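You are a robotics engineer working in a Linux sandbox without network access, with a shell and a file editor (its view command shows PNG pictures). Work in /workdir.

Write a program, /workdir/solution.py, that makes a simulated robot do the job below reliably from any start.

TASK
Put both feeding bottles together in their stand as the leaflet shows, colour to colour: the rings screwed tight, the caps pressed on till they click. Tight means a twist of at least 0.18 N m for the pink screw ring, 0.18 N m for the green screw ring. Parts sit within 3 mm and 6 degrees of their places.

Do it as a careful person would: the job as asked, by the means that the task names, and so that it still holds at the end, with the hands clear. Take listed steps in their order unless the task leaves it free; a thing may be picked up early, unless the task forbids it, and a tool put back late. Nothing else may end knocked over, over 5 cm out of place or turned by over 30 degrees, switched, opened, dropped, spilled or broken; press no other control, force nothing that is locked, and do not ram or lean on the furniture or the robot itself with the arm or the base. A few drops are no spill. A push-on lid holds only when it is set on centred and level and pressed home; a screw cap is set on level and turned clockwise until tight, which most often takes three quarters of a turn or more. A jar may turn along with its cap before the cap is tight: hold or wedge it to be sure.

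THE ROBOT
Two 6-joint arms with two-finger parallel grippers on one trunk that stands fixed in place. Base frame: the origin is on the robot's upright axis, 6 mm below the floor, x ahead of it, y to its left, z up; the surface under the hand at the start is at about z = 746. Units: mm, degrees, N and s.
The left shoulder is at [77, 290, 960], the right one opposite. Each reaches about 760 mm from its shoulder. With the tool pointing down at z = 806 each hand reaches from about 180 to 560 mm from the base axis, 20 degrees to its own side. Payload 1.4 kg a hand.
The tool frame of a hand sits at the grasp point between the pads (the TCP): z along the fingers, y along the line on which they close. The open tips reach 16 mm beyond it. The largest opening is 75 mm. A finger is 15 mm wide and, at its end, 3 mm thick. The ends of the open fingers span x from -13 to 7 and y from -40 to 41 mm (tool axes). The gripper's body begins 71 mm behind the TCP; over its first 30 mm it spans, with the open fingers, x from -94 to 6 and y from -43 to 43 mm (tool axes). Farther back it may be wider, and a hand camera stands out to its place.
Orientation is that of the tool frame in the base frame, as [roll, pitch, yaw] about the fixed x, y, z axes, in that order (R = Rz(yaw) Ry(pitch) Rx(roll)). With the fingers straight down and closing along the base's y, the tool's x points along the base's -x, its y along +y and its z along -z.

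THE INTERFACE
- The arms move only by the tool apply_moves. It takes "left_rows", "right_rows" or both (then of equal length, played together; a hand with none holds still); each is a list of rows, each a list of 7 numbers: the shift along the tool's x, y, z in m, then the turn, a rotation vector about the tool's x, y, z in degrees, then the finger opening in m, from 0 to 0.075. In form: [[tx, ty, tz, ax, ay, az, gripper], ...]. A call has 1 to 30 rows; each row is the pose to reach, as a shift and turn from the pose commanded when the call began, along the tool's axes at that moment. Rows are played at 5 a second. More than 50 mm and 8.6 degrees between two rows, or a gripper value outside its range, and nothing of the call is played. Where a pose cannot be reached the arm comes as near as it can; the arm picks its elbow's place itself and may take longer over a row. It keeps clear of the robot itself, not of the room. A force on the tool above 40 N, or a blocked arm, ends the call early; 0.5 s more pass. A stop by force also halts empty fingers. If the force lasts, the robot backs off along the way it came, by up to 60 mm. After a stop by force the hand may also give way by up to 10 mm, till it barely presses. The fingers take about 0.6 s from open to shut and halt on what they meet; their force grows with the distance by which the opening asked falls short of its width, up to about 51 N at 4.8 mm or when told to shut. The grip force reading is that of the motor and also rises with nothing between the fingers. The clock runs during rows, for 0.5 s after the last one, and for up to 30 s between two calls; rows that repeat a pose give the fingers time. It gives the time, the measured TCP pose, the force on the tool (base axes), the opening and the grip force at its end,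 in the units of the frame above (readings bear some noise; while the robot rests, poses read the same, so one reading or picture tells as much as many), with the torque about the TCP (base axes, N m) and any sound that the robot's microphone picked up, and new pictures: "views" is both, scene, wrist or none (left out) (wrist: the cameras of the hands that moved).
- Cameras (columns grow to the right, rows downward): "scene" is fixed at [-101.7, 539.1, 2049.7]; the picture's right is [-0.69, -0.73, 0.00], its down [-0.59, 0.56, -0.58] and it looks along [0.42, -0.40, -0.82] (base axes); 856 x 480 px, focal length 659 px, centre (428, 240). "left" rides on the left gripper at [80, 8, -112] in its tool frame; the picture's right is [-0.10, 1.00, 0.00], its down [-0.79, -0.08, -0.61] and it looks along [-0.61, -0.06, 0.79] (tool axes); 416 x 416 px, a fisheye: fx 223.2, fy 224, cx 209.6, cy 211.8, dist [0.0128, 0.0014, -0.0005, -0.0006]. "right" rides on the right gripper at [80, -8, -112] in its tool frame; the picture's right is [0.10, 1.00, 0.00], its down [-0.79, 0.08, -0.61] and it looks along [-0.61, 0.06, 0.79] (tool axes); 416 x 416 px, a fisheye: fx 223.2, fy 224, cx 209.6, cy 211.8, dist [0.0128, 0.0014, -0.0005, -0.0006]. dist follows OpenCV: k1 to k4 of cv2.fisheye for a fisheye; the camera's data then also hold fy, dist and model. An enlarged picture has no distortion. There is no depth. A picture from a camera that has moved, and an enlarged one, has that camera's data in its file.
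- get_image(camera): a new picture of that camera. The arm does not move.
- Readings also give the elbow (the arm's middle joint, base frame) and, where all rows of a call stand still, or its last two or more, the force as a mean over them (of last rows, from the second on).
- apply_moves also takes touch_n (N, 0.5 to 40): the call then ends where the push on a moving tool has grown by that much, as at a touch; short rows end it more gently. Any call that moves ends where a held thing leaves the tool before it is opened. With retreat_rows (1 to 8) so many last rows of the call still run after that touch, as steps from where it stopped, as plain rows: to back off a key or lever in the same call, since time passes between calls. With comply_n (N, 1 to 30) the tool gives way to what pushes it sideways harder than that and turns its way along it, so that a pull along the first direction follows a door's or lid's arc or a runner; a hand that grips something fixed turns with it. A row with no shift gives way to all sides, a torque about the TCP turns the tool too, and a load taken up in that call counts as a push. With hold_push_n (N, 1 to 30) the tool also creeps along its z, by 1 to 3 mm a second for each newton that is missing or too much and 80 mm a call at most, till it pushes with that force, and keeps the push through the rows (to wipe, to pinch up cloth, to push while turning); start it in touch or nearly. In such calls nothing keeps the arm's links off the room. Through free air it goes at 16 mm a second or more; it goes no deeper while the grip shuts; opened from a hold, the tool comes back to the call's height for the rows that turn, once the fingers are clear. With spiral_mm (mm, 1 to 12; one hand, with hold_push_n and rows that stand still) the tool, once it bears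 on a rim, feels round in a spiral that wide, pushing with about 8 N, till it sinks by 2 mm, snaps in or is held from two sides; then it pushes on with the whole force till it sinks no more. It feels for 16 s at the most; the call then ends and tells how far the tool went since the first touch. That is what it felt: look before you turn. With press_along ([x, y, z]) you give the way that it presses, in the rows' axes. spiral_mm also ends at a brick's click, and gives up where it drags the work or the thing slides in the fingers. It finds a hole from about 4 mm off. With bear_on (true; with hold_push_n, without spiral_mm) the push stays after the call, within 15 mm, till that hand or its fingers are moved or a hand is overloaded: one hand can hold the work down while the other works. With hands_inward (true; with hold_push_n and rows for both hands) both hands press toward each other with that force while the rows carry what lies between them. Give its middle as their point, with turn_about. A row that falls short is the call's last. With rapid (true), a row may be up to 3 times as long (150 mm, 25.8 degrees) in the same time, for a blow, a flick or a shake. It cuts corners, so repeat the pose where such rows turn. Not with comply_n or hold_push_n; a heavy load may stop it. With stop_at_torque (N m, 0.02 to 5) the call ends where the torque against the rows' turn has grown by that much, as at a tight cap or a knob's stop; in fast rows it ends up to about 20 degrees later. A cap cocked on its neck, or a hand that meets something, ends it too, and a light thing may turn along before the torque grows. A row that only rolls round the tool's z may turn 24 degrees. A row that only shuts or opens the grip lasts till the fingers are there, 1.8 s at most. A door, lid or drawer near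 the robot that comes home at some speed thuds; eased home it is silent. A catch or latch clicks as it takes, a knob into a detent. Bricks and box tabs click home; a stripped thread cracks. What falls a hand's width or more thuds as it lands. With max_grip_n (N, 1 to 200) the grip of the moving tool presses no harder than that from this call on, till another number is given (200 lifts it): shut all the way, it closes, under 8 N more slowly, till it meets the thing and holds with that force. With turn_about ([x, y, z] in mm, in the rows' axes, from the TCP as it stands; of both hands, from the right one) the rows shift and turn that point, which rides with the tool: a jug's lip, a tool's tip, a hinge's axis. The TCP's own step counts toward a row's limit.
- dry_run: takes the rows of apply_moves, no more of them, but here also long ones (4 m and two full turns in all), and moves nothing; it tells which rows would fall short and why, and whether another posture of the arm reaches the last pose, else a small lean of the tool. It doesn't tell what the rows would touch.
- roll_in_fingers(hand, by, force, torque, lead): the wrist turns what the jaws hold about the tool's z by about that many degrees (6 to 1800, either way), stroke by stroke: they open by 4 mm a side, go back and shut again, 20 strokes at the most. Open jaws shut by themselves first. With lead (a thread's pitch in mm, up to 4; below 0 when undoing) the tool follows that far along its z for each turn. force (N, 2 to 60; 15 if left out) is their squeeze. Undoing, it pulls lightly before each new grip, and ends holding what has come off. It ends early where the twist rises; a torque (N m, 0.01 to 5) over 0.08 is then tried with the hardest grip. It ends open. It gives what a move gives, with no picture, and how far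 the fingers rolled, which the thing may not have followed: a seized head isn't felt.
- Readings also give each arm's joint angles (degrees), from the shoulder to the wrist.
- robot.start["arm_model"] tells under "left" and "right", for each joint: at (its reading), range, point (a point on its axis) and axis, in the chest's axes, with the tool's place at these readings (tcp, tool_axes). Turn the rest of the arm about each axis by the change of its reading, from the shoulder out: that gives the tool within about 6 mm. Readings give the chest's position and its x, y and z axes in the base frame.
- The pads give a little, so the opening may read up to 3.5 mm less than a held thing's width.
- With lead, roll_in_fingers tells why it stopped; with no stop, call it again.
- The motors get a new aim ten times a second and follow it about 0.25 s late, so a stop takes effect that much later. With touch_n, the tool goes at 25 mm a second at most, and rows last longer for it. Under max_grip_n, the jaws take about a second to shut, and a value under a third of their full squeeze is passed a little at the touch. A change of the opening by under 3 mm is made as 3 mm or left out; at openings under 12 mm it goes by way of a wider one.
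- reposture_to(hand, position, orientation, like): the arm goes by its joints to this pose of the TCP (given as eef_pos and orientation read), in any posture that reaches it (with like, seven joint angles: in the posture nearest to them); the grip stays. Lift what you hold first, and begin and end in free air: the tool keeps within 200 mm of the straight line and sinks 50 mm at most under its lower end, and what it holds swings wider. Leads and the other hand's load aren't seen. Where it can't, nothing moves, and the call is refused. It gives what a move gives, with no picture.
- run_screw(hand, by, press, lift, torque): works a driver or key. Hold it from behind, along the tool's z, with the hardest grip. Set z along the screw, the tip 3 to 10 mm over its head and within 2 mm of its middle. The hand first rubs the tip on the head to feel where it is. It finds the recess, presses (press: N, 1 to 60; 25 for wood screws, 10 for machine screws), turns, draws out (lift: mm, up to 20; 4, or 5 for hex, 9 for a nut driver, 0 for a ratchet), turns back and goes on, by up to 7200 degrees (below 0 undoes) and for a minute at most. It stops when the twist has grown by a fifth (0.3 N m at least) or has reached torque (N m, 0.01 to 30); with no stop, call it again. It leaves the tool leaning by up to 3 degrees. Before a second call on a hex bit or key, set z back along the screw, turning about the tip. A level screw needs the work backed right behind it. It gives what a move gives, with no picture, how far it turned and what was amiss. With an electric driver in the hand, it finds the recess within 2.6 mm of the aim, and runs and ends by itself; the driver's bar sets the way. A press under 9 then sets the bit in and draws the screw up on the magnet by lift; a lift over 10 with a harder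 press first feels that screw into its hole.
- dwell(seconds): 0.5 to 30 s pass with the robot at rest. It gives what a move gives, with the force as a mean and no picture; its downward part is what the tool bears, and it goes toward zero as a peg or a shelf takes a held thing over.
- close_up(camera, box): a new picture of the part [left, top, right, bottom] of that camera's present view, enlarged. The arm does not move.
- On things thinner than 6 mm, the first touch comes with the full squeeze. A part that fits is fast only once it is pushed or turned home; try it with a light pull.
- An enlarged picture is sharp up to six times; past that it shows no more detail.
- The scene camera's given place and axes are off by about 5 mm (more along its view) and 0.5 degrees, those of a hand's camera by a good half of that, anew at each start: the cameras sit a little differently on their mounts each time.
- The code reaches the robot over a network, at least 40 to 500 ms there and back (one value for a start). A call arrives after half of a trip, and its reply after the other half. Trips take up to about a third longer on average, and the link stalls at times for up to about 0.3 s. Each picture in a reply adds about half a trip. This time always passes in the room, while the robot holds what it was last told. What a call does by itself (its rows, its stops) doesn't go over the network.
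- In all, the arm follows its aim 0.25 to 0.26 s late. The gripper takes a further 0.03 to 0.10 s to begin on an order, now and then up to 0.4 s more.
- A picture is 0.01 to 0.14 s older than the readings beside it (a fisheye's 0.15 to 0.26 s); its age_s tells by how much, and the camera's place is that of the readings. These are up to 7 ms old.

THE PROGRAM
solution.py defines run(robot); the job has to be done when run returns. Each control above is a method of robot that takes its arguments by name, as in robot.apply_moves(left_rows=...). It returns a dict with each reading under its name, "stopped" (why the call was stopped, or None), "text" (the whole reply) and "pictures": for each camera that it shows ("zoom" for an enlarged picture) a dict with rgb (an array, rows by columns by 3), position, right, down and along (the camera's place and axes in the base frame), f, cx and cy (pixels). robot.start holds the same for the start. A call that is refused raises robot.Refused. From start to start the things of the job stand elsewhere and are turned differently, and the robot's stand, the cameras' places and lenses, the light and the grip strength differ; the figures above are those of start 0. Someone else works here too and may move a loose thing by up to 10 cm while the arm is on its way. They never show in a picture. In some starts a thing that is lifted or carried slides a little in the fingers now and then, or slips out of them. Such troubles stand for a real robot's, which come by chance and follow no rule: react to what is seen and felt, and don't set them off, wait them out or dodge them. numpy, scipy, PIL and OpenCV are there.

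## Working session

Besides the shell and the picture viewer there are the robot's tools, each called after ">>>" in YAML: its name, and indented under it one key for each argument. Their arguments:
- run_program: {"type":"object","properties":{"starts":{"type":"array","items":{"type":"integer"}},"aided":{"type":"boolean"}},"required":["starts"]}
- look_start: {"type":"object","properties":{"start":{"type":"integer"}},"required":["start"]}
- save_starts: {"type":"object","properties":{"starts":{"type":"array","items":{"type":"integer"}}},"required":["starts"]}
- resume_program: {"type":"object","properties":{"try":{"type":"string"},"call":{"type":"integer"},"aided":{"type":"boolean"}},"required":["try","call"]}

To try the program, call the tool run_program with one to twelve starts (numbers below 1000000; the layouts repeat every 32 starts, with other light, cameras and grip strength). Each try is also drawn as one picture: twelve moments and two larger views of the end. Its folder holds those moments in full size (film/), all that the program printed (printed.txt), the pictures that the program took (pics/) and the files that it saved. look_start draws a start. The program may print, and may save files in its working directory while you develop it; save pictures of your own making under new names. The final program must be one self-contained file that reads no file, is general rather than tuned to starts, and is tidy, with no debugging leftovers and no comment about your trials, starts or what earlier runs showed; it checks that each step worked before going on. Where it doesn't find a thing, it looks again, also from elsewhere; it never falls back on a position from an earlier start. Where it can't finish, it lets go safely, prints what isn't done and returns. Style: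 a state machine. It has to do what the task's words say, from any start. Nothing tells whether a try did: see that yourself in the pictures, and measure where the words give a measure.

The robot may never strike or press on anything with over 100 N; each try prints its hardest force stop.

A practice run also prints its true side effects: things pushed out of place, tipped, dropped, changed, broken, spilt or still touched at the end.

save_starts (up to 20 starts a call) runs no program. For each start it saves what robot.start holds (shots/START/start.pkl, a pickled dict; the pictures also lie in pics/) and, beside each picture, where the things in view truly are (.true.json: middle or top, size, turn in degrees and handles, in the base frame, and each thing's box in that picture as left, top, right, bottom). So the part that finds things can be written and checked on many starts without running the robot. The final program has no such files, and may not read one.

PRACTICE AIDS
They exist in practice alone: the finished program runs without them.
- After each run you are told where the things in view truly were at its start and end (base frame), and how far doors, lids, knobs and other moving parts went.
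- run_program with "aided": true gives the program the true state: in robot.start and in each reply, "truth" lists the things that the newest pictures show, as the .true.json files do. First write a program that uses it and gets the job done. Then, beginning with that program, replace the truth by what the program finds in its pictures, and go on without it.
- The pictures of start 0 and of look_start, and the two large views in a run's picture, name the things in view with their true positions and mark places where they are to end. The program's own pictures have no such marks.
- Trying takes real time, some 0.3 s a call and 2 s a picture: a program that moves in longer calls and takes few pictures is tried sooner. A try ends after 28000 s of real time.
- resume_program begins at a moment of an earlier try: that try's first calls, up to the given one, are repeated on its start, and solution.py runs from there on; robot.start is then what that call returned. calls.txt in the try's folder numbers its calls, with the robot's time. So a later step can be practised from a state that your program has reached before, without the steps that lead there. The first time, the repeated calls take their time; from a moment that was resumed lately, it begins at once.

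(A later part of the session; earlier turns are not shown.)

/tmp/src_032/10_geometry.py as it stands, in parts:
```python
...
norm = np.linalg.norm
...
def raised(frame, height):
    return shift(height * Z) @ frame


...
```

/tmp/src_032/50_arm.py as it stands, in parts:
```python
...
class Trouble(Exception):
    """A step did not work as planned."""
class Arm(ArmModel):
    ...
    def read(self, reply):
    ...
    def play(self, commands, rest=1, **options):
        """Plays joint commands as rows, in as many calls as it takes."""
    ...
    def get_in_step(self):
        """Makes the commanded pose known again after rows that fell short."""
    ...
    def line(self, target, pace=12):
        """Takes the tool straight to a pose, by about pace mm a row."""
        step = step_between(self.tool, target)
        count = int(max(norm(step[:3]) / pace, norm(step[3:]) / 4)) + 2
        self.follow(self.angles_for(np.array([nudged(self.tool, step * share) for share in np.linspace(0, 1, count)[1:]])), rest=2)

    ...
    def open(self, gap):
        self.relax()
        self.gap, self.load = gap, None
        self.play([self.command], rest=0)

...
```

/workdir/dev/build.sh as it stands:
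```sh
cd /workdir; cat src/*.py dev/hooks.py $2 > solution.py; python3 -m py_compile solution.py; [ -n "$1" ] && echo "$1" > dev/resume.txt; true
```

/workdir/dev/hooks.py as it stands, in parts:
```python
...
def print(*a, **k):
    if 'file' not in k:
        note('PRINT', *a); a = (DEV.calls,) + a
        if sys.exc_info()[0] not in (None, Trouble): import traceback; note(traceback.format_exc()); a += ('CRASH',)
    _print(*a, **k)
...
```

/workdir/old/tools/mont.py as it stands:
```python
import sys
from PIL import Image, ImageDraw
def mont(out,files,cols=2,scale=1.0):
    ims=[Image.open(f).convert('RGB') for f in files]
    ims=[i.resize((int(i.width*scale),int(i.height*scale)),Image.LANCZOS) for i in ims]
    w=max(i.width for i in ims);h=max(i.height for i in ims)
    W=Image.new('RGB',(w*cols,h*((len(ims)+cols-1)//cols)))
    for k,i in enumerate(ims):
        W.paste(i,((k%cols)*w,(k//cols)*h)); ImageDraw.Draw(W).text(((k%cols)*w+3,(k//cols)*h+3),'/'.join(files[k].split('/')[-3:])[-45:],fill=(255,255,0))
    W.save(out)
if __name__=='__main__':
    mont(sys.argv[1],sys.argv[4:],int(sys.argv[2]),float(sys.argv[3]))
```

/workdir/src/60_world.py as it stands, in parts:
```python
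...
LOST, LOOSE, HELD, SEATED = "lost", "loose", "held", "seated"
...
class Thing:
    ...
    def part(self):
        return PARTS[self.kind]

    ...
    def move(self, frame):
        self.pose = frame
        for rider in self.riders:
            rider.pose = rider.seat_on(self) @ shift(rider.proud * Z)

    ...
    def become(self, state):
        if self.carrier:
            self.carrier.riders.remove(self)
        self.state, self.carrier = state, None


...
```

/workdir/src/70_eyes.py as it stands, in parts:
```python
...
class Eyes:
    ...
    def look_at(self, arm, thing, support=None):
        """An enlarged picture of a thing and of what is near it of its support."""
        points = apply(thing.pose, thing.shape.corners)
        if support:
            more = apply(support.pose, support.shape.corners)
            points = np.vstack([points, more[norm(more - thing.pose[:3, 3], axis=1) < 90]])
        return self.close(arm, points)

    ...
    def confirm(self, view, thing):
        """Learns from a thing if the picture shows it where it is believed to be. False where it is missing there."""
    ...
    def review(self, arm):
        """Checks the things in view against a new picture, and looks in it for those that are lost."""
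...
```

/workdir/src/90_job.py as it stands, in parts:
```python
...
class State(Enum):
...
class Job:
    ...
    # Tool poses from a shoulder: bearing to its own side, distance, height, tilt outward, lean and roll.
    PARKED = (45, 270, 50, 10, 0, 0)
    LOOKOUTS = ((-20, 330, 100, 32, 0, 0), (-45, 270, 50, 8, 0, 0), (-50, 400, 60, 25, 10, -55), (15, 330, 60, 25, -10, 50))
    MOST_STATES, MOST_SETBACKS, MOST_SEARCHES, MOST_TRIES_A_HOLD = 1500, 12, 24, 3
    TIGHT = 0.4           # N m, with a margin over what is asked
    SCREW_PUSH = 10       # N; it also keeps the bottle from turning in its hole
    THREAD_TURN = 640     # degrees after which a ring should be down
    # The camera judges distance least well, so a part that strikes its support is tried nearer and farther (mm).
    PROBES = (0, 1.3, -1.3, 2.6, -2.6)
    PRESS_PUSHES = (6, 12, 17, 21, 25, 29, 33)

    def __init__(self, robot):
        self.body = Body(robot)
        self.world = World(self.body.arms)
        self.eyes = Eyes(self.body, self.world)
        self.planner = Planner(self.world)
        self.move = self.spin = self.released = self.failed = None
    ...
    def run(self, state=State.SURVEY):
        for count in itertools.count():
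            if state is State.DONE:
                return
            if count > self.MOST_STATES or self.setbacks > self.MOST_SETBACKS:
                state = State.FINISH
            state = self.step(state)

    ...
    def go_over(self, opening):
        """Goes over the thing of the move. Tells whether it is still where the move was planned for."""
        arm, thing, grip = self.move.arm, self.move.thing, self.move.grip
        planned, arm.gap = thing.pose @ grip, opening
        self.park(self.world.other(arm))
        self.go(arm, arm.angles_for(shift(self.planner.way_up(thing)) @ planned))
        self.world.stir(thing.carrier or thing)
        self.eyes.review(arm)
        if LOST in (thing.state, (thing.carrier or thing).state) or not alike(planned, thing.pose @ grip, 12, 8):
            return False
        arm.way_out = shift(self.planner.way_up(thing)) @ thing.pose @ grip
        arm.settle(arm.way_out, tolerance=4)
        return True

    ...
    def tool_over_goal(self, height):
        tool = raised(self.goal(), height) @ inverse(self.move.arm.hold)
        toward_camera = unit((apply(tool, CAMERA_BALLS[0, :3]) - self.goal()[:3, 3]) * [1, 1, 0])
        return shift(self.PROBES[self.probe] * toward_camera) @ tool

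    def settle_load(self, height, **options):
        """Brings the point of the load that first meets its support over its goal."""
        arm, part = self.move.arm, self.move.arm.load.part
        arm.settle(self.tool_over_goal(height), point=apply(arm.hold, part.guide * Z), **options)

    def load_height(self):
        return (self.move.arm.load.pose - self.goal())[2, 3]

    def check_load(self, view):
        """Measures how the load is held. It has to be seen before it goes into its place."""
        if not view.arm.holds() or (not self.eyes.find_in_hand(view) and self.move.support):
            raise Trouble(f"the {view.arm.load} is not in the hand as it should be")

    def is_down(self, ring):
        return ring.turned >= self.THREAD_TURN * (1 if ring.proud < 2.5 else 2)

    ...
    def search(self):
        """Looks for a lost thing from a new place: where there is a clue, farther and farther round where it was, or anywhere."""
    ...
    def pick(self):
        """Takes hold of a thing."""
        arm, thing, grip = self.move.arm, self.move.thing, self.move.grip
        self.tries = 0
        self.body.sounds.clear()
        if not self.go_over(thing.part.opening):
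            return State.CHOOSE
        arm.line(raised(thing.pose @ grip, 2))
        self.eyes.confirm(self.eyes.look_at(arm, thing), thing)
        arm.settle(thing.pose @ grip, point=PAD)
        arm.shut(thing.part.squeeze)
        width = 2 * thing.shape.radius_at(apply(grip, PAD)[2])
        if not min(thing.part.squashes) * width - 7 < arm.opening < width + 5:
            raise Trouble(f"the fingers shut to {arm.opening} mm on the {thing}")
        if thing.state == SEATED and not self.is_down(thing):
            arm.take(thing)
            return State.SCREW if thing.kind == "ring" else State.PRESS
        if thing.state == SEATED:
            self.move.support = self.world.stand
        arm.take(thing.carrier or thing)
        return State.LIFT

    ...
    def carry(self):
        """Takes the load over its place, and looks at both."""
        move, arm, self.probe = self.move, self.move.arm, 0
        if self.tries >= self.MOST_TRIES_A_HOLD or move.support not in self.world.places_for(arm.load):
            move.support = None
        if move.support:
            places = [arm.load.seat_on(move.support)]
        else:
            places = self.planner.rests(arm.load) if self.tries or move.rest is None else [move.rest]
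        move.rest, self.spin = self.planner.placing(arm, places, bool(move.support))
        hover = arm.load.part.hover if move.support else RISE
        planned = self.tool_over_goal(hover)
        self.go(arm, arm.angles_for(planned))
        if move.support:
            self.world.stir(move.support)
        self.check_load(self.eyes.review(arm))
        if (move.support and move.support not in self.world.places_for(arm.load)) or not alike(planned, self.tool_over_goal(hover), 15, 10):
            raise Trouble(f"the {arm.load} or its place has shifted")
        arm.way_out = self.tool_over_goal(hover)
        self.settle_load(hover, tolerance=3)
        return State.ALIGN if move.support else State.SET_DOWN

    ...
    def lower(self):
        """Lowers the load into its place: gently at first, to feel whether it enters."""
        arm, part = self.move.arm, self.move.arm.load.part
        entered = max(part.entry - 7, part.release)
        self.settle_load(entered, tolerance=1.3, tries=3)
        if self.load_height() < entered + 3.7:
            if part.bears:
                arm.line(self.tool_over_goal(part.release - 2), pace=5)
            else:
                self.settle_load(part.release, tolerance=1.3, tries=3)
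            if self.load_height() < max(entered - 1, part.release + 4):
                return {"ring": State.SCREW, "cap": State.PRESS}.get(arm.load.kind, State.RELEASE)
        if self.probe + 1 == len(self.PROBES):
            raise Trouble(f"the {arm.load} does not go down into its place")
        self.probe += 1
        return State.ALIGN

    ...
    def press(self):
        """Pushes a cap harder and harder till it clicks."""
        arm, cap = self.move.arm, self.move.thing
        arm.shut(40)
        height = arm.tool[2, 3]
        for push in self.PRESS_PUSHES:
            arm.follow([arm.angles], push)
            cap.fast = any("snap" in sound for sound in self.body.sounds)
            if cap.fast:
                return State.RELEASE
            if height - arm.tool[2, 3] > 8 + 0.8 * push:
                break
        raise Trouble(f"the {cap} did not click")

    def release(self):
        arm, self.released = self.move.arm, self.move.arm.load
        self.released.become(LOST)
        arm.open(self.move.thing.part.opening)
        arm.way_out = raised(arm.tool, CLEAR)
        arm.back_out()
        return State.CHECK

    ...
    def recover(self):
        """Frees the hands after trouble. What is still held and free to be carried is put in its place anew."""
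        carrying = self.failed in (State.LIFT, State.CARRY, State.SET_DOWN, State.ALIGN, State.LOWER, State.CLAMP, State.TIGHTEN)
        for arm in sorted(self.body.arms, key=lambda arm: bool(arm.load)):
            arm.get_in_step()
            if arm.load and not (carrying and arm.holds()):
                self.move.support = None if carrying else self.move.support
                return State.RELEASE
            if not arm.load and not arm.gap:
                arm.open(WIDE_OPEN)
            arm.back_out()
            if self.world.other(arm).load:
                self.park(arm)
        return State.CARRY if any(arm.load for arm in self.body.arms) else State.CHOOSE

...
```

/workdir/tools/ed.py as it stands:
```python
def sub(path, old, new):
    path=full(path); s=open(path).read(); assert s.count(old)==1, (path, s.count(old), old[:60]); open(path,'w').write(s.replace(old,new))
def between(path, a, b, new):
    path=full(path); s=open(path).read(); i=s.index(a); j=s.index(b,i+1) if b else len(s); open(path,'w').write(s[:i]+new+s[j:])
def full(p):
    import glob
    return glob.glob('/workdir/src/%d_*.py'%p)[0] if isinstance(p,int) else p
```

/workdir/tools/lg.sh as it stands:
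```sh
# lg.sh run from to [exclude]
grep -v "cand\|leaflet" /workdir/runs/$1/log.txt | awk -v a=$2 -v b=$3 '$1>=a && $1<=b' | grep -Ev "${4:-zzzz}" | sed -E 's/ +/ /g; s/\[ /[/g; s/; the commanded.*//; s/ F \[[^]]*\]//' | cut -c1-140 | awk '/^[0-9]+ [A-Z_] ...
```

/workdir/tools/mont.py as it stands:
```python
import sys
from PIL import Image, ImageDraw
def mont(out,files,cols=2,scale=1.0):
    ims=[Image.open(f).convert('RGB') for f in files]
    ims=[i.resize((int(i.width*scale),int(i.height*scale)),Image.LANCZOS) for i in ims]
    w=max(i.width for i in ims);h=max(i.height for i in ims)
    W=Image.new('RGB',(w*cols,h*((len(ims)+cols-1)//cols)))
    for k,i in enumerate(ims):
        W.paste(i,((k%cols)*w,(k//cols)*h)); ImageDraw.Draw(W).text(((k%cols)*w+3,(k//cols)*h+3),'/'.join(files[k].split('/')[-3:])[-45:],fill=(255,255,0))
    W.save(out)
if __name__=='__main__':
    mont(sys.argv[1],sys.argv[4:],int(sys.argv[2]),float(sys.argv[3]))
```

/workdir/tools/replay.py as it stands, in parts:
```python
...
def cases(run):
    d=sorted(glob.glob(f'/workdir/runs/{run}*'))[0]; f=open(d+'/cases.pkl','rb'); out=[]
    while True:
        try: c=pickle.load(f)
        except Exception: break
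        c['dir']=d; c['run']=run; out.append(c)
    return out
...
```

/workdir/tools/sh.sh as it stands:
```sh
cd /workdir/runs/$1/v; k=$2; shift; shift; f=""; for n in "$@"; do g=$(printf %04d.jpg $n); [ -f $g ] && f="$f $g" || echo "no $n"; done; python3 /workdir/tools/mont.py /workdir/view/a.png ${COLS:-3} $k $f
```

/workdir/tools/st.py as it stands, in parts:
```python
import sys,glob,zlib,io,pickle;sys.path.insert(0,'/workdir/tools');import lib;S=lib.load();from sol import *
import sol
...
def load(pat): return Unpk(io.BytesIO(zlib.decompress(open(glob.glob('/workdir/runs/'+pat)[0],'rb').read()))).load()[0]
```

```bash
cd /workdir && bash tools/lg.sh 034_start27 200 226 | cut -c1-200; echo; bash tools/lg.sh 034_start31 176 200 | cut -c1-200;  echo; bash tools/lg.sh 034_start31 256 274 | cut -c1-200; echo;  bash tools/lg.sh 034_start62 363 368 | cut -c1-200
```

```text
202 settle [0.3 0.8 8.8 -1.9 0.7 -0. ] -> [1.5 2.7 3.8 -1.7 0.7 -0.2] 3
ALIGN 203 line [0.3 0.7 1.5 -0.1 -0.1 -0.2] 21.3
204 saw r pink bottle 0.88 1.00 s2 [268. 119.8 812.3] err [-1. -0.2 -0.7] tilt 0/0
204 in hand True amber teat 0.99 0.63 1 [0.1 0.1 -0.3 0. 1.7 -0.1] err [-0.7 -1.3 -0. ] tilt 2/1
209 settle [-0. 1.1 8.8 -1.6 0.7 -0.1] -> [0.4 1.2 0.4 -2. 1.1 -0.4] 5
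LOWER 212 settle [0.4 1.2 9.4 -2. 1.1 -0.4] -> [1.8 3.6 3.8 -1.8 0.9 -0.3] 3
215 settle [1.8 3.6 3.8 -1.8 0.9 -0.3] -> [0.5 1. 3.1 -1.8 0.9 -0.3] 3
RELEASE 217 line [-0.4 0.5 0.5 0.2 -0.2 0.1] 58.1
CHECK 218 saw r pink bottle 0.86 1.00 s0 [268.4 119.8 812.3] err [-0.6 -0.2 -0.7] tilt 0/0
218 saw r amber teat 1.00 1.00 s0 [268.9 131.8 905.7] err [-1.1 -1.2 0.7] tilt 23/23
218 find_at True amber teat ['0.16 1.00', '1.00 1.00'] [0.4 10.5 4.7 -22.9 2.8 1.7]
218 LOST amber teat
218 PRINT check: the amber teat does not sit in its place
RECOVER CHOOSE SEARCH 222 miss blue tube 0.55 1.00
223 miss blue tube 0.59 1.00
223 miss blue tube 0.59 1.00
224 saw l amber teat 0.97 1.00 s0 [268.1 132.7 906.1] err [-1.9 -0.3 1.1] tilt 23/23
224 find_at True amber teat ['0.20 0.71', '0.97 1.00'] [-0.1 11.3 5.2 -22.4 2.7 2.6]
CHOOSE 224 PICK left amber teat to pink bottle cost 3 alpha 15 h 16 [-25. -10. 43. -47. -35. -65.] 
226 settle [-2. -3.2 2.6 -0.2 -0. -0.3] -> [-2. -3.2 2.6 -0.2 -0. -0.3] 0

176 settle [0.5 0.2 9.9 0.5 -0. 0.2] -> [1. 1. 3.8 0.3 0.3 0.2] 3
ALIGN 177 line [0.8 0.6 1.2 0.5 0. 0.2] 22.0
178 saw r green bottle 0.88 1.00 s1 [432.5 154.8 811.8] err [-0.5 0.8 0.8] tilt 0/0
178 in hand True amber teat 0.92 0.64 2 [-1.2 -0.4 0.1 -0.5 -1. 0.4] err [-1.8 0.6 0.3] tilt 2/2
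181 settle [1.9 0.8 8.4 1.6 -0.1 0.2] -> [0.1 -0.2 -1.1 0.4 0.3 0.8] 3
LOWER 184 settle [0.1 -0.2 7.9 0.4 0.3 0.8] -> [1. 0.8 3.1 0.4 0.3 0.8] 3
187 settle [1. 0.8 3.1 0.4 0.3 0.8] -> [3.2 3.5 3.4 1.1 -0.3 0.8] 3
RELEASE 190 line [1.2 1.3 2.1 0.4 -0.3 -0. ] 57.7
CHECK 191 saw r green bottle 0.84 1.00 s1 [430.8 154. 811.7] err [-3.2 -1. 0.7] tilt 0/0
191 saw r amber teat 0.98 1.00 s0 [435.2 155. 903.1] err [-2.8 -1. 0.1] tilt 11/11
191 find_at True amber teat ['0.98 1.00', '0.97 1.00'] [3.7 0.9 2.5 -1.7 10.5 -0.1]
191 LOST amber teat
191 PRINT check: the amber teat does not sit in its place
RECOVER CHOOSE SEARCH 195 miss blue tube 0.38 1.00
196 miss blue tube 0.45 1.00
196 miss blue tube 0.45 1.00
197 saw l amber teat 0.99 1.00 s0 [435.8 157.3 905.8] err [-2.2 1.3 2.8] tilt 11/11
197 find_at True amber teat ['0.99 1.00', '0.97 1.00'] [2.8 2.2 5.1 -2.4 10.4 0.3]
CHOOSE 197 PICK left amber teat to green bottle cost 2 alpha 35 h 16 [-20. 20. 10. -55. 2. 13.] 
199 settle [-0.6 -0.5 -0.7 0.4 -0.1 -0.5] -> [-0.6 -0.5 -0.7 0.4 -0.1 -0.5] 0
200 line [1.2 -0.8 0. 0.1 -0.2 -0.1] 57.0

257 settle [0.9 -0.9 6.7 1. 0.6 0.1] -> [0.7 -0.3 0.3 0.8 1. -0.1] 2
LOWER 260 settle [0.7 -0.3 9.3 0.8 1. -0.1] -> [3.4 -1.2 3.2 0.6 0.5 -0.5] 3
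263 settle [3.4 -1.2 3.2 0.6 0.5 -0.5] -> [3.8 -0.1 3. 0. -0. -0. ] 3
RELEASE 266 line [0.3 0.1 0.3 -0. -0.3 0. ] 57.7
CHECK 267 saw l pink bottle 0.82 0.99 s0 [409.6 254.8 811.8] err [-1.4 0.8 0.8] tilt 0/0
267 saw l amber teat 0.99 1.00 s0 [423. 251.9 904.5] err [-2. 0.9 0.5] tilt 24/25
267 find_at True amber teat ['0.16 1.00', '0.99 1.00'] [11.8 -2.6 4.1 5.9 23.6 5.4]
267 LOST amber teat
267 PRINT check: the amber teat does not sit in its place
RECOVER CHOOSE SEARCH 269 miss blue tube 0.36 1.00
270 miss blue tube 0.45 1.00
270 miss blue tube 0.47 1.00
271 saw l amber teat 0.94 1.00 s0 [416.4 251.4 907.1] err [-8.6 0.4 3.1] tilt 3/25
271 find_at True amber teat ['0.94 1.00', '0.94 1.00'] [6.8 -3.5 6.2 3. -0.8 0.2]
CHOOSE 271 PICK left amber teat to pink bottle cost 2 alpha 20 h 16 [-10. 15. 15. -50. 3. 1.] 
273 miss amber teat 0.45 1.00
274 miss amber teat 0.36 1.00
274 miss amber teat 0.37 1.00
274 LOST amber teat

365 follow [1.9 0.9 -1.2 -0.3 -0.2 0.1] lead [-0.5 -1.9 0.4 2.1 1.1 0.9] W [5.2 -5.1 -4.4 -0.8 -0.7 -1.4] [-0.7 0. -1.8 0.3 -0.1 -0.1] [-0. 
365 line [1.9 0.9 -1.2 -0.3 -0.2 0.1] 75.0
365 PRINT tighten: there is no free way for the left arm
RECOVER CARRY 
```

```bash
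cd /workdir && cat > tools/lowstat.py <<'EOF'
import sys,glob,re
kind=sys.argv[1]
for d in sorted(sum((glob.glob(f'/workdir/runs/{r}_*/log.txt') for r in sys.argv[2:]),[])):
    L=open(d).read().split('\n');cur=None
    for i,l in enumerate(L):
        if ' PICK ' in l: cur=l
        if ' shut ' in l: w=l.split()[-1]
        if l.endswith(' LOWER') and cur and f' {kind} to' in cur:
            j=i+1;out=[]
            while 'CHOOSE' not in L[j] and 'ALIGN' not in L[j] and 'RECOVER' not in L[j]:
                if 'settle' in L[j]: out.append(' '.join(re.findall(r'-?[\d.]+',L[j].split('->')[1])[:3]))
                if 'find_at' in L[j]: out.append('=> '+' '.join(re.findall(r'-?[\d.]+',L[j].split(']')[1])[:5]))
                j+=1
            print(d.split('/')[-2].replace('_start','s'),l.split()[0],'a'+re.search(r'alpha (\S+)',cur)[1],'w'+w,' | '.join(out),L[j].split()[1][:3].replace('CHO',''))
EOF
python3 tools/lowstat.py teat 030 032 034; COLS=3 bash tools/sh.sh 034_start23 0.7 337 339 177
```

```text
030s1 155 a25 w21.7 0.7 0.7 1.1 | 0.7 0.7 1.1 | => -1.8 1.2 1.5 -0.2 -0.9 
030s1 178 a30 w20.1 3.7 -2.2 4.1 ALI
030s1 185 a30 w20.1 1.2 -0.8 1.1 | 1.2 -0.8 1.1 | => -1.1 0.1 0.8 -0.3 -0.4 
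030s10 163 a25 w22.7 0.3 -0. -1.1 | 0.1 0.1 -0.6 | => -1.6 -0. 2.1 0.4 -1.2 
030s10 187 a35 w22.0 1.4 0.6 4.3 ALI
030s10 196 a35 w22.0 0.2 1. 0.2 | 0.2 1. 0.2 | => 0.1 -0.3 0. 0.3 -0.5 
030s12 152 a25 w22.9 1.5 -0.7 1.6 | 0.7 -0.3 0.6 | => -0.3 0.9 0.5 -0.6 -0.5 
030s12 175 a35 w21.4 0.5 0.7 1.7 | 0.5 0.7 1.7 | => -2. -0.9 1.6 0.3 -0.4 
030s3 198 a30 w22.2 0.6 0.3 2.4 | 0.6 0.3 2.4 | => -0.9 -1.6 1.3 0.6 -0.8 
030s5 133 a20 w21.4 1. 0.9 2. | 0.8 0.5 -1.7 | => -0.9 -0.4 1.5 0.2 -0.2 
030s5 155 a20 w20.5 0.3 -0.5 2.6 | 0.3 -0.5 2.6 | => -0.3 1.3 1.6 -0.4 -0.1 
030s6 148 a25 w21.2 3.2 -1.6 4.4 ALI
030s6 157 a25 w21.2 -0.2 -0.2 -0.3 | 0.8 -0.6 -0.4 | => 0.5 -0.3 0.4 -0.5 -0.5 
030s6 180 a35 w21.9 0.9 -0.7 0.8 | 0.9 -0.7 0.8 | => -1.4 1.9 2. -0.6 -0.2 
030s8 171 a20 w21.6 0.7 -0.9 1.7 | 0.7 -0.9 1.7 | => -0.2 1. 0.8 -0.4 -0.2 
030s8 193 a40 w20.2 2.6 1.8 4.1 ALI
030s8 205 a40 w20.2 4.4 2.5 3.9 ALI
030s8 216 a40 w20.2 2.5 1.7 4.5 ALI
030s8 228 a40 w20.2 2.3 1.3 2.5 | 0.1 0.5 0.4 | => -1.3 -0.5 0.3 0.1 -0.2 
030s9 185 a35 w21.4 -1.4 -0.3 -3. | 0.8 0.3 0.2 | => -0.1 0.4 0.4 0.4 -0.1 
030s9 232 a45 w21.4 0.6 0.3 -0.8 | 1.4 0.6 -0.2 | => 1.3 -0.2 -0. 0.4 -0.7 
032s0 210 a25 w21.8 -0. 0.5 1.2 | -0. 0.5 1.2 | => -1.3 -0.5 0.9 0.4 -0.4 
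032s0 232 a35 w22.5 0.4 0.2 2.2 | 0.4 0.2 2.2 | => 0.1 -0.4 0.7 0.3 -0.4 
032s13 155 a25 w22.1 1.2 -0.5 1.2 | 1.2 -0.5 1.2 | => -0.8 1.3 1.7 -0.3 -0.3 
032s13 189 a25 w22.0 0.3 -0.4 0.8 | 0.3 -0.4 0.8 | => -1.8 1. 1.6 -0.4 -0.4 
032s14 169 a30 w22.3 10.9 -4.3 7.6 ALI
032s14 184 a30 w22.3 7.4 -3.1 4.5 ALI
032s14 197 a30 w22.3 4.6 -1.7 4. ALI
032s14 209 a30 w22.3 1.5 -0.5 1. | 1.5 -0.5 1. | => 0.1 0.1 -0.8 -0.5 -0.2 
032s14 231 a35 w21.7 0.4 0.2 2.6 | 0.4 0.2 2.6 | => 0.6 0.1 -0.3 0.7 -0.4 
032s17 333 a30 w23.5 0.2 0.1 2. | 0.2 0.1 2. | => -2. -1.3 1. 0.5 -1. 
032s17 358 a45 w20.6 0.1 0.1 -1.4 | 0.1 0.1 -1.4 | => -0.5 -0.5 0.2 0.3 0.4 
032s18 149 a20 w22.4 0.9 0.2 0.9 | 0.9 0.2 0.9 | => -0.6 -0.6 1.4 0.4 -0.4 
032s18 175 a25 w21.4 3.9 2.4 3.5 | 1.5 0.7 0.1 | => -0.4 0.6 0.7 0.3 -0.2 
032s19 206 a35 w21.5 1.4 0.2 4. ALI
032s19 218 a35 w21.5 1. -0. 1.4 | 0.7 0. 1. | => -1.3 -0.2 1.6 0.2 -0.3 
032s19 239 a35 w22.0 -1.3 -0.4 -1.8 | -0.1 0.2 -0.1 | => -2.3 -1.3 1.5 0.5 -0.7 
032s24 317 a20 w21.6 0.5 0.6 1.3 | 0.5 0.6 1.3 | => -1.1 -0.2 1. 0.2 -0.3 
032s24 377 a-65 w21.8 0.2 -0.1 2.6 | 0.2 -0.1 2.6 | => 0.2 -0.2 1. 0.2 -0. 
032s25 301 a20 w20.9 0.7 0.5 1.5 | 0.7 0.5 1.5 | => -1.1 0.3 1.3 0.1 -0.4 
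032s25 328 a40 w23.5 1.5 1.7 3.1 | 0.3 1.5 0.2 | => -0.5 -0.3 0.6 0.2 0.1 
034s20 185 a30 w21.5 0.5 0.2 0.9 | 0.5 0.2 0.9 | => -1.3 -1.1 1.3 0.3 -0.5 
034s20 205 a30 w22.5 3.4 1.6 3.7 | -0.5 -0.9 -1.8 | => -2.1 0.3 1.1 0. -0.6 
034s22 178 a25 w23.7 1.4 1.4 1.8 | 0.5 1. 0.8 | => -0.6 -0.6 0.8 0.5 -0.2 
034s22 207 a45 w21.8 2.2 0.7 2. | 0. 0.1 -0.1 | => -1.7 -1.1 0.2 0.3 -0.1 
034s23 160 a20 w20.3 1.2 0.2 -0. | 1.2 0.2 -0. | => 0.3 -0.2 0.9 -0.3 -0.2 
034s23 187 a35 w21.8 1.3 -0.5 2.6 | 1.6 -0.1 2.4 | => -0.9 -0.4 0.7 -0.4 0.1 
034s27 175 a30 w21.7 0.5 -0.5 1.4 | 0.5 -0.5 1.4 | => -0.7 0.7 0.8 -0.2 -0.5 
034s27 199 a25 w21.3 1.5 2.7 3.8 ALI
034s27 209 a25 w21.3 1.8 3.6 3.8 | 0.5 1. 3.1 | => 0.4 10.5 4.7 -22.9 2.8 REC
034s27 237 a15 w21.3 0.3 -0.5 1.3 | 0.3 -0.5 1.3 | => -0.2 -0.4 1.4 -0.3 -0.3 
034s29 150 a20 w21.7 -0. 0.2 1.5 | -0. 0.2 1.5 | => -1.8 1.1 1.9 -0.5 -0.5 
034s29 173 a30 w21.3 2.6 1.7 4.1 ALI
034s29 183 a30 w21.3 1.2 0.7 -0.6 | 1.1 0.9 -0.6 | => -0.7 -1. 1.8 0.3 -0.5 
034s31 164 a40 w22.0 1.6 2.2 4.5 ALI
034s31 173 a40 w22.0 1. 1. 3.8 ALI
034s31 181 a40 w22.0 1. 0.8 3.1 | 3.2 3.5 3.4 | => 3.7 0.9 2.5 -1.7 10.5 REC
034s31 235 a35 w25.9 4.4 -1.9 3.6 | 2.9 -0.5 2.7 | => -1. 0.3 1.2 -0. -0.8 
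034s31 257 a35 w21.7 3.4 -1.2 3.2 | 3.8 -0.1 3. | => 11.8 -2.6 4.1 5.9 23.6 REC
034s31 287 a50 w21.0 4.4 -0.1 4.2 ALI
034s31 297 a50 w21.0 2.5 -1.8 4. ALI
034s31 306 a50 w21.0 1.3 0.5 1.2 | 1.3 0.5 1.2 | => -0.2 -0.1 0.1 0. -0.1 
034s32 244 a25 w21.8 0.6 0.3 0.7 | 0.6 0.3 0.7 | => -1. -0.8 1.2 0.5 -0.3 
034s32 267 a35 w22.0 0.9 0.5 1. | 0.9 0.5 1. | => -0.4 -1.4 0.7 0.2 -0.8 
034s34 168 a20 w20.6 0.3 0.2 1.4 | 0.3 0.2 1.4 | => -0.4 -1.7 1.8 0.7 -0.3 
034s34 187 a25 w20.4 1.7 0.7 3.6 | 2.5 1.6 3.4 | => -0. 0.6 -0.2 0.3 -0.2 
034s35 207 a35 w20.9 4.4 2.3 4.8 ALI
034s35 220 a35 w20.9 1.9 -0.3 -1.5 | 0.2 1.2 -1.1 | => 0.2 0.5 0.5 0.4 -0.3 
034s35 243 a45 w20.9 -0.9 -0.4 -0.6 | -0.9 -0.4 -0.6 | => -1.4 -0.7 0.7 0.2 0.1 
034s58 162 a25 w21.4 3.1 4.3 2.8 | 0.4 0.4 2. | => -0.4 -1.7 1. 0.5 -0.4 
034s58 215 a20 w21.4 1.7 -0.1 0.6 | -0.4 -1.2 0.1 | => -1.7 -0.9 1.3 -0.4 -0.5 
034s62 130 a20 w20.9 1.4 -1. 0.1 | 1.3 -1.1 1.4 | => -0.5 0.5 1.2 -0.5 -0.9 
034s62 159 a30 w22.5 0.3 1.5 1.7 | -0.2 1.1 1.1 | => -0.4 0.2 1. 0.5 -0.1 
```

View /workdir/view/a.png

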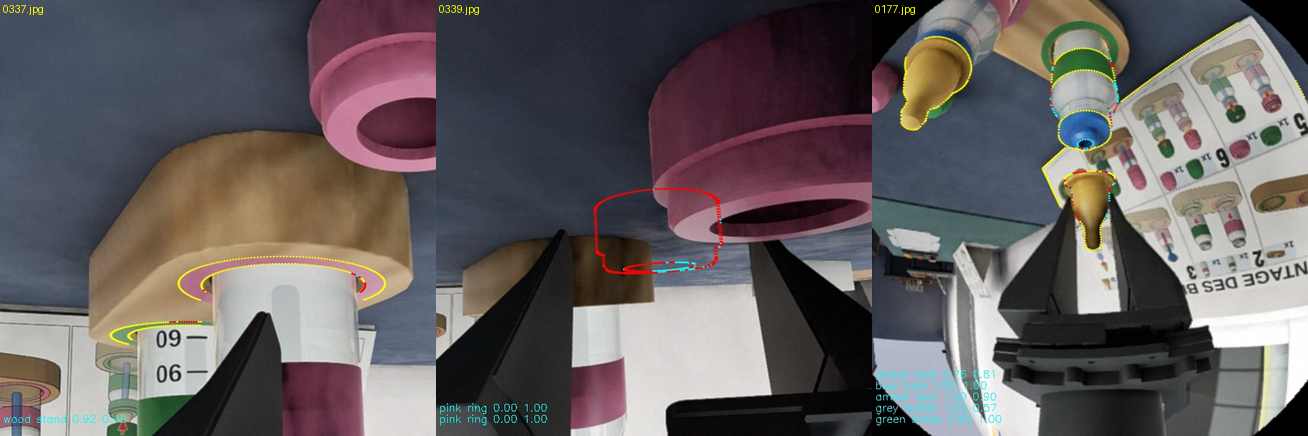

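```bash
cd /workdir && cat > /tmp/h.py <<'EOF'
import pickle,numpy as np
np.set_printoptions(suppress=True,precision=1)
f=open('/workdir/runs/034_start23/cases.pkl','rb')
while True:
    try: c=pickle.load(f)
    except EOFError: break
    if c['n']==336: print(c['i'],c['guess'][:3,3],c['fit'][0][:3,3],'%.2f %.2f'%c['fit'][1:])
EOF
python3 /tmp/h.py; COLS=2 bash tools/sh.sh 034_start23 0.9 336 344
```

```text
11 [345.2   4.1 733.7] [345.2   4.1 733.7] 0.00 0.00
9 [311.3 156.  734. ] [311.9 156.  733.8] 1.00 1.00
12 [422.6  37.5 733.6] [423.   37.1 733.4] 0.90 0.60
3 [407.1 180.8 741.8] [407.2 181.3 741.1] 1.00 0.53
1 [457.6 186.4 733.9] [458.2 187.3 733.1] 0.61 0.48
4 [508.4 192.9 741.9] [507.9 193.9 741.3] 0.87 0.24
2 [377.7 477.7 734. ] [378.4 477.5 733.5] 0.90 0.72
0 [624.6 171.6 734. ] [624.8 171.6 731.9] 0.91 0.27
8 [407.2 180.9 874.7] [408.3 180.2 873.4] 0.75 0.13
10 [508.4 192.9 856.2] [508.4 192.9 856.2] 0.00 0.00
```

View /workdir/view/a.png

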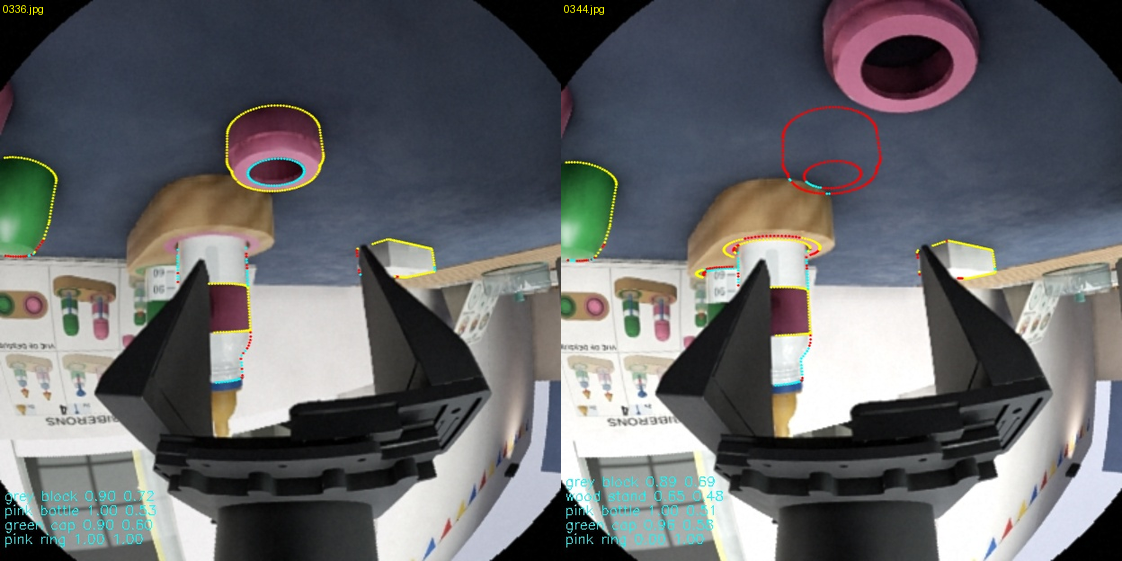

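```bash
cd /workdir && cat > tools/bias.py <<'EOF'
import sys,glob,re,pickle,collections,numpy as np
np.set_printoptions(suppress=True,precision=2)
R=collections.defaultdict(list)
for d in sorted(sum((glob.glob(f'/workdir/runs/{r}_*/') for r in sys.argv[1:]),[])):
    f=open(d+'cases.pkl','rb');cam={}
    while True:
        try: c=pickle.load(f)
        except EOFError: break
        if 'find_in_hand' in c['why'] : cam[c['n']]=c['place'][:3,3]-c['guess'][:3,3]
    L=open(d+'log.txt').read().split('\n')
    err=lambda l: np.array(re.search(r'err \[(.*?)\]',l)[1].split(),float)
    for i,l in enumerate(L):
        if 'in hand True' in l and 'err' in l and ' saw ' in L[i-1] and 'err' in L[i-1] and L[i-1].split()[0]==l.split()[0] and ('ALIGN' in L[i-2]):
            n=int(l.split()[0]);u=cam[n]*[1,1,0];u/=np.linalg.norm(u);M=np.array([u,np.cross([0,0,1],u),[0,0,1]])
            nxt=next(x for x in L[i+1:] if re.search('ALIGN|RELEASE|SCREW|PRESS|RECOVER',x))
            R[l.split()[5]].append(np.r_[M@(err(l)-err(L[i-1])),M@err(l),M@err(L[i-1]),'ALIGN' in nxt])
for k,v in R.items():
    v=np.array(v);print(k,len(v),'rel',np.median(v[:,:3],0),v[:,:3].std(0),'load',v[:,3:6].mean(0),'support',v[:,6:9].mean(0),'blocked',int(v[:,9].sum()),v[v[:,9]>0,:3].mean(0) if v[:,9].any() else '')
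EOF
python3 tools/bias.py 030 032 034; for k in tube cap ring; do python3 tools/lowstat.py $k 034 | head -12; done
```

```text
034s20 120 a-65 w35.0 1. -0.4 0.9 | 0.8 -0.2 1.5 | => -0.5 -1.4 1.7 -0. 0.2 
034s20 159 a75 w35.0 0.5 0.7 1.3 | 0.9 0.3 -0.2 | => -0.3 1.5 0.3 0.4 0.2 
034s22 112 a-65 w35.2 0. 0.2 -1.3 | 0. 0.2 1.7 | => -0.5 0.2 1.6 0.2 -0.3 
034s22 152 a55 w35.2 -0.1 -0. -0.5 | -0.1 -0. 2.5 | => -0.1 0.2 0.4 0.1 0.4 
034s23 96 a85 w35.0 -0.4 0. -0.3 | 0.2 0.3 1. | => -0.6 -0.4 -0.4 0.4 0.4 
034s23 134 a55 w35.1 -0.2 -0.2 -1. | 1.6 -0.4 0.8 | => -0.4 0.5 -0. 0.3 0.1 
034s27 110 a55 w35.0 0.2 -0.9 1.1 | -0.2 -0.9 0.2 | => 0.9 1.2 0.2 -0.1 0.3 
034s27 151 a-65 w35.0 -0.8 -0.3 -0.4 | -1.2 -0.2 1.3 | => -0. 0.7 1.8 0.3 0.4 
034s28 110 a55 w35.0 -0.9 -1.1 -2.3 | 0.8 -0.9 1.3 | => -0.9 0.7 0.3 -0.1 0.5 
034s29 94 a75 w35.3 -0.6 -0.1 -0.7 | 0.8 0.3 1.8 | => -0.1 -0.7 0.2 -0.1 0.3 
034s29 130 a55 w35.0 0.9 -0.5 0.4 | 0.6 0.1 1.9 | => -1.1 -0.6 0.3 -0.1 -0.1 
034s31 105 a65 w35.0 1.2 0.1 0.2 | 1. 0.3 0.2 | => -0.6 -1.2 -0.4 -0.5 -0.1 
034s20 460 a20 w48.2 3.8 1.2 4. ALI
034s20 472 a20 w48.2 0.7 -0.1 0.6 | => -0.3 -0.1 0.3 0.1 -0.2 
034s20 499 a35 w48.2 1.7 0.4 1.3 | => -0. 0.1 0. 0.6 -1. 
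034s22 494 a25 w47.7 2.4 2. 3.9 ALI
034s22 505 a25 w47.7 1.7 1.1 -0.6 | => -0.3 -0. 0.3 0.2 -0.5 
034s22 538 a45 w48.0 0.6 -0.4 1.7 REC
034s23 493 a20 w47.7 3.4 0.5 3.4 | => -0. 0.2 -0.1 -0.3 -0.3 
034s23 524 a25 w47.6 0.5 0. -0.6 | => 0.1 0.1 -0. -0.6 -0.4 
034s27 475 a20 w47.9 1.1 1.3 1.4 | => -0.2 -0.2 0.3 0.9 -0.5 
034s27 506 a35 w47.9 0.8 1.2 1.8 | => -0.2 -0.2 -0. 0.3 -0.1 
034s29 448 a30 w48.3 1.6 1.6 1.9 | => 0.4 0.1 -0.8 -0.2 0.2 
034s29 481 a45 w47.5 0.5 0.2 -0.9 | => 0.1 -0.1 0.3 -0.3 0.1 
034s20 228 a35 w48.0 0.7 0.2 0.9 | => 0.2 0.3 4.2 -0.6 -0.2 
034s20 308 a30 w49.8 4.4 1.2 -0. | => -0.8 -0.7 -0. 0. -0. 
034s20 328 a30 w47.5 1.8 1.2 5.6 ALI
034s20 335 a30 w47.5 1.4 0.1 -2.3 | => 0.1 0. 4.4 -0.9 -0.2 
034s20 434 a30 w50.0 2.7 0.6 0.1 | => -0.9 0.5 -0. 0. -0. 
034s22 230 a35 w47.7 0.4 0.5 2.1 | => 0.3 -0.3 4. -0.5 -0.3 
034s22 328 a30 w49.3 4. 2.6 1.6 | => 0.6 -0.3 0. 0. -0. 
034s22 350 a30 w47.7 0.8 0.6 5.9 ALI
034s22 358 a30 w47.7 0.1 0. -8.4 | => 0.5 0.3 4.6 -1.2 0.9 
034s22 468 a30 w49.6 2.6 1.8 0. | => -0.4 0.5 0.1 0. -0. 
034s23 211 a30 w47.9 2. -1. 5.4 ALI
034s23 223 a30 w47.9 0.8 0.9 0.3 | => 0.1 -0.7 3.1 -0.3 0. 
```

```bash
cd /workdir && sed -i "s/('ALIGN' in L\[i-2\])/('ALIGN' in L[i-3] and 'LOWER' not in ''.join(L[i-7:i]))/" tools/bias.py && python3 tools/bias.py 030 032 034
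```

```text
bottle 117 rel [ 0.22 -0.05  0.2 ] [1.99 0.54 1.06] load [ 0.56 -0.13 -0.19] support [ 0.43 -0.11 -0.3 ] blocked 2 [0.77 0.65 0.  ]
tube 58 rel [ 0.05  0.   -0.05] [1.26 0.56 0.88] load [ 0.35  0.23 -0.18] support [ 0.2   0.29 -0.26] blocked 0 
teat 56 rel [0.35 0.05 0.05] [1.34 0.43 1.07] load [ 1.2   0.13 -0.05] support [ 0.78  0.15 -0.25] blocked 11 [ 1.57 -0.02  1.11]
ring 50 rel [-0.6   0.01  0.  ] [0.96 0.6  0.72] load [ 0.13 -0.29 -0.44] support [ 0.57 -0.21 -0.47] blocked 20 [-0.39 -0.14 -0.02]
cap 48 rel [-0.54 -0.08 -0.6 ] [0.61 0.45 0.59] load [-0.09 -0.06 -1.12] support [ 0.47  0.03 -0.58] blocked 7 [-0.62 -0.15 -0.47]
```

```bash
cd /workdir && for k in teat ring cap; do python3 tools/lowstat.py $k 030 032 034 | awk -v k=$k '{ if ($NF=="ALI") n++; else { c[n+0]++; n=0 } } END { for (i in c) printf "%s %d:%d  ", k, i, c[i]; print "" }'; done; python3 tools/lowstat.py ring 030 032 034 | grep -A1 ALI | grep -v "^--" | tail -42; bash tools/lg.sh 034_start22 342 362 | cut -c1-150
```

```text
teat 0:45  teat 1:7  teat 2:2  teat 3:2  
ring 0:81  ring 1:14  ring 2:5  ring 3:1  
cap 0:41  cap 1:6  cap 3:1  
030s12 316 a40 w47.5 2.1 1.2 6.1 ALI
030s12 326 a40 w47.5 -0.1 0.8 -1.3 | => 0.2 -0.2 4.6 0.1 -0.4 
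030s5 307 a25 w47.7 1.2 -1.8 6.3 ALI
030s5 315 a25 w47.7 0.3 0.5 -7. | => 0.4 0.4 5.2 -0.8 0.8 
030s6 197 a30 w47.4 2.1 -1.4 5.6 ALI
030s6 204 a30 w47.4 0.7 -0.9 -1.4 | => 0.4 0.3 4.7 -1. 0.7 
030s9 254 a45 w47.8 2.7 1.8 6.4 ALI
030s9 269 a45 w47.8 2. 0.4 1.3 | => 0.5 0.2 4.4 -0.1 -0.1 
032s13 214 a40 w48.1 4.2 1.3 5. ALI
032s13 224 a40 w48.1 3.2 0.7 5.1 ALI
032s13 233 a40 w48.1 0.1 -0.2 -1.1 | => 0.1 0.1 4.5 -0.7 0.6 
032s14 385 a50 w47.8 2. 2.1 6.6 ALI
032s14 391 a50 w47.8 3. 2.5 5. ALI
032s14 404 a50 w47.8 -0.1 -0.4 -2.5 | => 1.7 0.1 3.8 -0.5 -0.3 
032s17 404 a30 w47.9 2.1 -1.7 5.4 ALI
032s17 419 a30 w47.9 1.4 -0.2 -0.7 | => 0. -0.1 4.1 -0.7 0.3 
032s17 553 a45 w47.9 2.7 -1.8 5.9 ALI
032s17 562 a45 w47.9 2.2 -0.9 3.3 | => -0. -0.1 5. -0.3 -0.8 
032s19 261 a45 w47.6 2.2 1.2 7.2 ALI
032s19 274 a45 w47.6 0.9 -0.2 -0.3 | => 0.5 -0.4 4.5 -0.2 -0.3 
032s19 443 a45 w48.1 2.6 1.1 6.9 ALI
032s19 451 a45 w48.1 2.5 1.5 6.4 ALI
032s19 463 a45 w48.1 -0.5 0.1 0. | => -1.3 1.5 7. -0.3 -0.3 
032s24 516 a50 w48.2 1.9 -2.4 5.2 ALI
032s24 524 a50 w48.2 0.4 -0.2 -1.5 | => 0.2 -0.3 4.3 -1.1 0.7 
034s20 328 a30 w47.5 1.8 1.2 5.6 ALI
034s20 335 a30 w47.5 1.4 0.1 -2.3 | => 0.1 0. 4.4 -0.9 -0.2 
034s22 350 a30 w47.7 0.8 0.6 5.9 ALI
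034s22 358 a30 w47.7 0.1 0. -8.4 | => 0.5 0.3 4.6 -1.2 0.9 
034s23 211 a30 w47.9 2. -1. 5.4 ALI
034s23 223 a30 w47.9 0.8 0.9 0.3 | => 0.1 -0.7 3.1 -0.3 0. 
034s23 364 a30 w47.6 2.6 -1. 4.9 ALI
034s23 371 a30 w47.6 1. -0.5 1.7 | => 0.1 0.1 5.3 0.4 -0.3 
034s34 331 a30 w48.0 1.3 2.1 5.9 ALI
034s34 347 a30 w48.0 0.8 1.3 5.2 ALI
034s34 359 a30 w48.0 -1.3 -1. -4.2 | => 0.4 -0.4 3.6 1.2 0.6 
034s35 268 a40 w47.5 2.9 0.5 5. ALI
034s35 274 a40 w47.5 3.6 1.9 4.9 ALI
034s35 282 a40 w47.5 2.5 0.4 2.7 ALI
034s35 291 a40 w47.5 3. 1.4 -0.1 | => 0.2 0. 4.8 -0.2 -0.6 
034s35 423 a50 w47.9 4.4 0.6 6.8 ALI
034s35 437 a50 w47.9 0.3 -0.2 -0.1 | => 0.1 0. 4.9 -0.8 -0.2 
344 in hand True green ring 0.96 0.68 0 [2.7 0. 4.7 0.3 1.8 -0.2] err [-1.1 0.1 -0.4] tilt 2/2
345 settle [2.6 -1.7 -4.4 -2.1 -0.5 -0.3] -> [0.1 -0.2 -0.5 -1.3 -0.2 -0.6] 1
ALIGN 346 line [-2.2 1.7 -1.3 -0.3 0. 0.2] 47.4
347 saw r green bottle 0.88 1.00 s1 [509.3 -65.9 810.1] err [-1.7 0.1 -0.9] tilt 0/0
347 in hand True green ring 0.90 0.63 0 [-0.2 -0. 0. 0. -0.4 -0. ] err [-1. -0.4 -0.3] tilt 0/0
350 settle [-2.2 2.5 6. 0.2 -0.1 0.2] -> [-0.3 0.6 0.1 -0.1 -0. -0.5] 3
LOWER 353 settle [-0.3 0.6 11.1 -0.1 -0. -0.5] -> [0.8 0.6 5.9 -0.3 0. 0.2] 3
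ALIGN 354 line [0.2 0.4 -0.3 -0.2 -0.2 0. ] 47.4
355 saw r green bottle 0.89 1.00 s0 [509.3 -65.9 810.1] err [-1.7 0.1 -0.9] tilt 0/0
355 in hand True green ring 0.96 0.63 0 [0. 0.2 0.2 -0. 0. -0. ] err [-1.1 0.2 0.1] tilt 0/1
358 settle [-0.1 0.5 6.4 -0.2 -0.2 0. ] -> [0.1 0.1 0.4 -0.3 0.4 -0.2] 3
LOWER 361 settle [0.1 0.1 11.4 -0.3 0.4 -0.2] -> [0.1 0. -8.4 -0.7 1.4 1.5] 3
362 line [-1.8 -1.1 1.8 0. 0.3 -0.3] 47.4
SCREW 
```

```bash
cd /workdir && cat > /tmp/e4.py <<'EOF'
import sys; sys.path.insert(0,'/workdir/tools')
from ed import *
sub(90,"PROBES = (0, 1.3, -1.3, 2.6, -2.6)","PROBES = (0.7, 2.0, -0.6, 3.3, -1.9)")
between(90,'''        if self.load_height() < entered + 3.7:''','''        if self.probe + 1''','''        down = self.load_height() < entered + 3.7
        if down and part.bears:
            arm.line(self.tool_over_goal(part.release - 2), pace=5)
            down = self.load_height() < max(entered - 1, part.release + 4)
        elif down:
            self.settle_load(part.release, tolerance=1.3, tries=3)
            down = self.load_height() < part.release + 2.8
        if down:
            return {"ring": State.SCREW, "cap": State.PRESS}.get(arm.load.kind, State.RELEASE)
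''')
sub(90,'''        self.check_load(self.eyes.review(arm))
''','''        self.eyes.review(arm)
        self.check_load(self.eyes.look_at(arm, arm.load))
''')
sub(90,'''        arm.line(raised(thing.pose @ grip, 2))
        self.eyes.confirm(self.eyes.look_at(arm, thing), thing)
''','''        if thing.state == LOOSE:
            self.check_thing()
        arm.line(raised(thing.pose @ grip, 2))
        self.check_thing()
''')
sub(90,'''    def check_load(self, view):''','''    def check_thing(self):
        """Measures where the thing is that is to be taken."""
        arm, thing = self.move.arm, self.move.thing
        if not self.eyes.confirm(self.eyes.look_at(arm, thing), thing):
            thing.become(LOST)
            raise Trouble(f"the {thing} is no longer in front of the fingers")

    def check_load(self, view):''')
sub(90,'''    def is_down(self, ring):''','''    def clicked(self):
        return any("snap" in sound for sound in self.body.sounds)

    def is_down(self, ring):''')
sub(90,'''            cap.fast = any("snap" in sound for sound in self.body.sounds)
            if cap.fast:
''','''            if self.clicked():
''')
sub(90,'''        arm.open(self.move.thing.part.opening)
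''','''        self.released.fast |= self.released.kind == "cap" and self.clicked()
        arm.open(self.move.thing.part.opening)
''')
sub(90,'''            if count > self.MOST_STATES or self.setbacks > self.MOST_SETBACKS:
''','''            spent = count > self.MOST_STATES or self.setbacks > self.MOST_SETBACKS
            if (spent and state in (State.CHOOSE, State.CARRY)) or self.setbacks > 2 * self.MOST_SETBACKS:
''')
sub(90,'''            arm.get_in_step()
            if arm.load and not (carrying''','''            arm.get_in_step()
            if arm.load:
                arm.play([arm.command], rest=4)
            if arm.load and not (carrying''')
EOF
python3 /tmp/e4.py; bash dev/build.sh; grep -l layouts.pkl tools/* dev/* /tmp/*.py 2>/dev/null; ls shots | head -50 | tr '\n' ' '; ls shots/1 shots/1/pics; python3 -c "
import pickle;L=pickle.load(open('shots/layouts.pkl','rb'));print(type(L),len(L));print(L[2][0]);print(L[2][2]);print(L[2][-1])"; head -c 900 shots/2/pics/*scene.true.json
```

```text
tools/layouts.py
tools/plan0.py
/tmp/lf.py
0 1 10 11 12 13 14 15 16 17 18 19 2 20 21 22 23 24 25 26 27 28 29 3 30 31 4 5 6 7 8 9 layouts.pkl shots/1:
pics
start.pkl

shots/1/pics:
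000_left.json
000_left.png
000_left.true.json
000_right.json
000_right.png
000_right.true.json
000_scene.json
000_scene.png
000_scene.true.json
<class 'dict'> 32
{'name': 'beech bottle stand', 'centre': [533.0, 84.0, 762.0], 'size': [200.0, 92.0, 36.0], 'yaw': 7.0, 'tilt': 0, 'foot_top_z': [744.0, 780.0], 'box': [354, 234, 405, 294]}
{'name': 'blue vent tube', 'centre': [464.0, 324.0, 756.0], 'size': [36.0, 36.0, 112.0], 'yaw': -56.0, 'tilt': 82, 'foot_top_z': [728.0, 785.0], 'box': [424, 235, 440, 259], 'head': np.float64(-145.67073309056053)}
{'name': 'green teat cap', 'centre': [492.0, -274.0, 769.0], 'size': [50.0, 50.0, 50.0], 'yaw': 73.0, 'tilt': 0, 'foot_top_z': [744.0, 794.0]}
{"time_s": 0.0, "things": [{"name": "beech bottle stand", "centre": [533.0, 84.0, 762.0], "size": [200.0, 92.0, 36.0], "yaw": 7.0, "tilt": 0, "foot_top_z": [744.0, 780.0], "box": [378, 242, 470, 298]}, {"name": "pink feeding bottle", "centre": [290.0, -87.0, 807.0], "size": [52.0, 52.0, 126.0], "yaw": -93.0, "tilt": 0, "foot_top_z": [744.0, 870.0], "box": [541, 206, 572, 256]}, {"name": "blue vent tube", "centre": [464.0, 324.0, 756.0], "size": [36.0, 36.0, 112.0], "yaw": -56.0, "tilt": 82, "foot_top_z": [728.0, 785.0], "box": [383, 364, 440, 387]}, {"name": "amber teat", "centre": [563.0, -138.0, 764.0], "size": [36.0, 36.0, 40.0], "yaw": -97.0, "tilt": 0, "foot_top_z": [744.0, 784.0], "box": [439, 184, 454, 202]}, {"name": "green feeding bottle", "centre": [627.0, -66.0, 807.0], "size": [52.0, 52.0, 126.0], "yaw": 18.0, "tilt": 0, "foot_top_z": [744.0, 870.0], "box": [397, 169, 421, 21
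```

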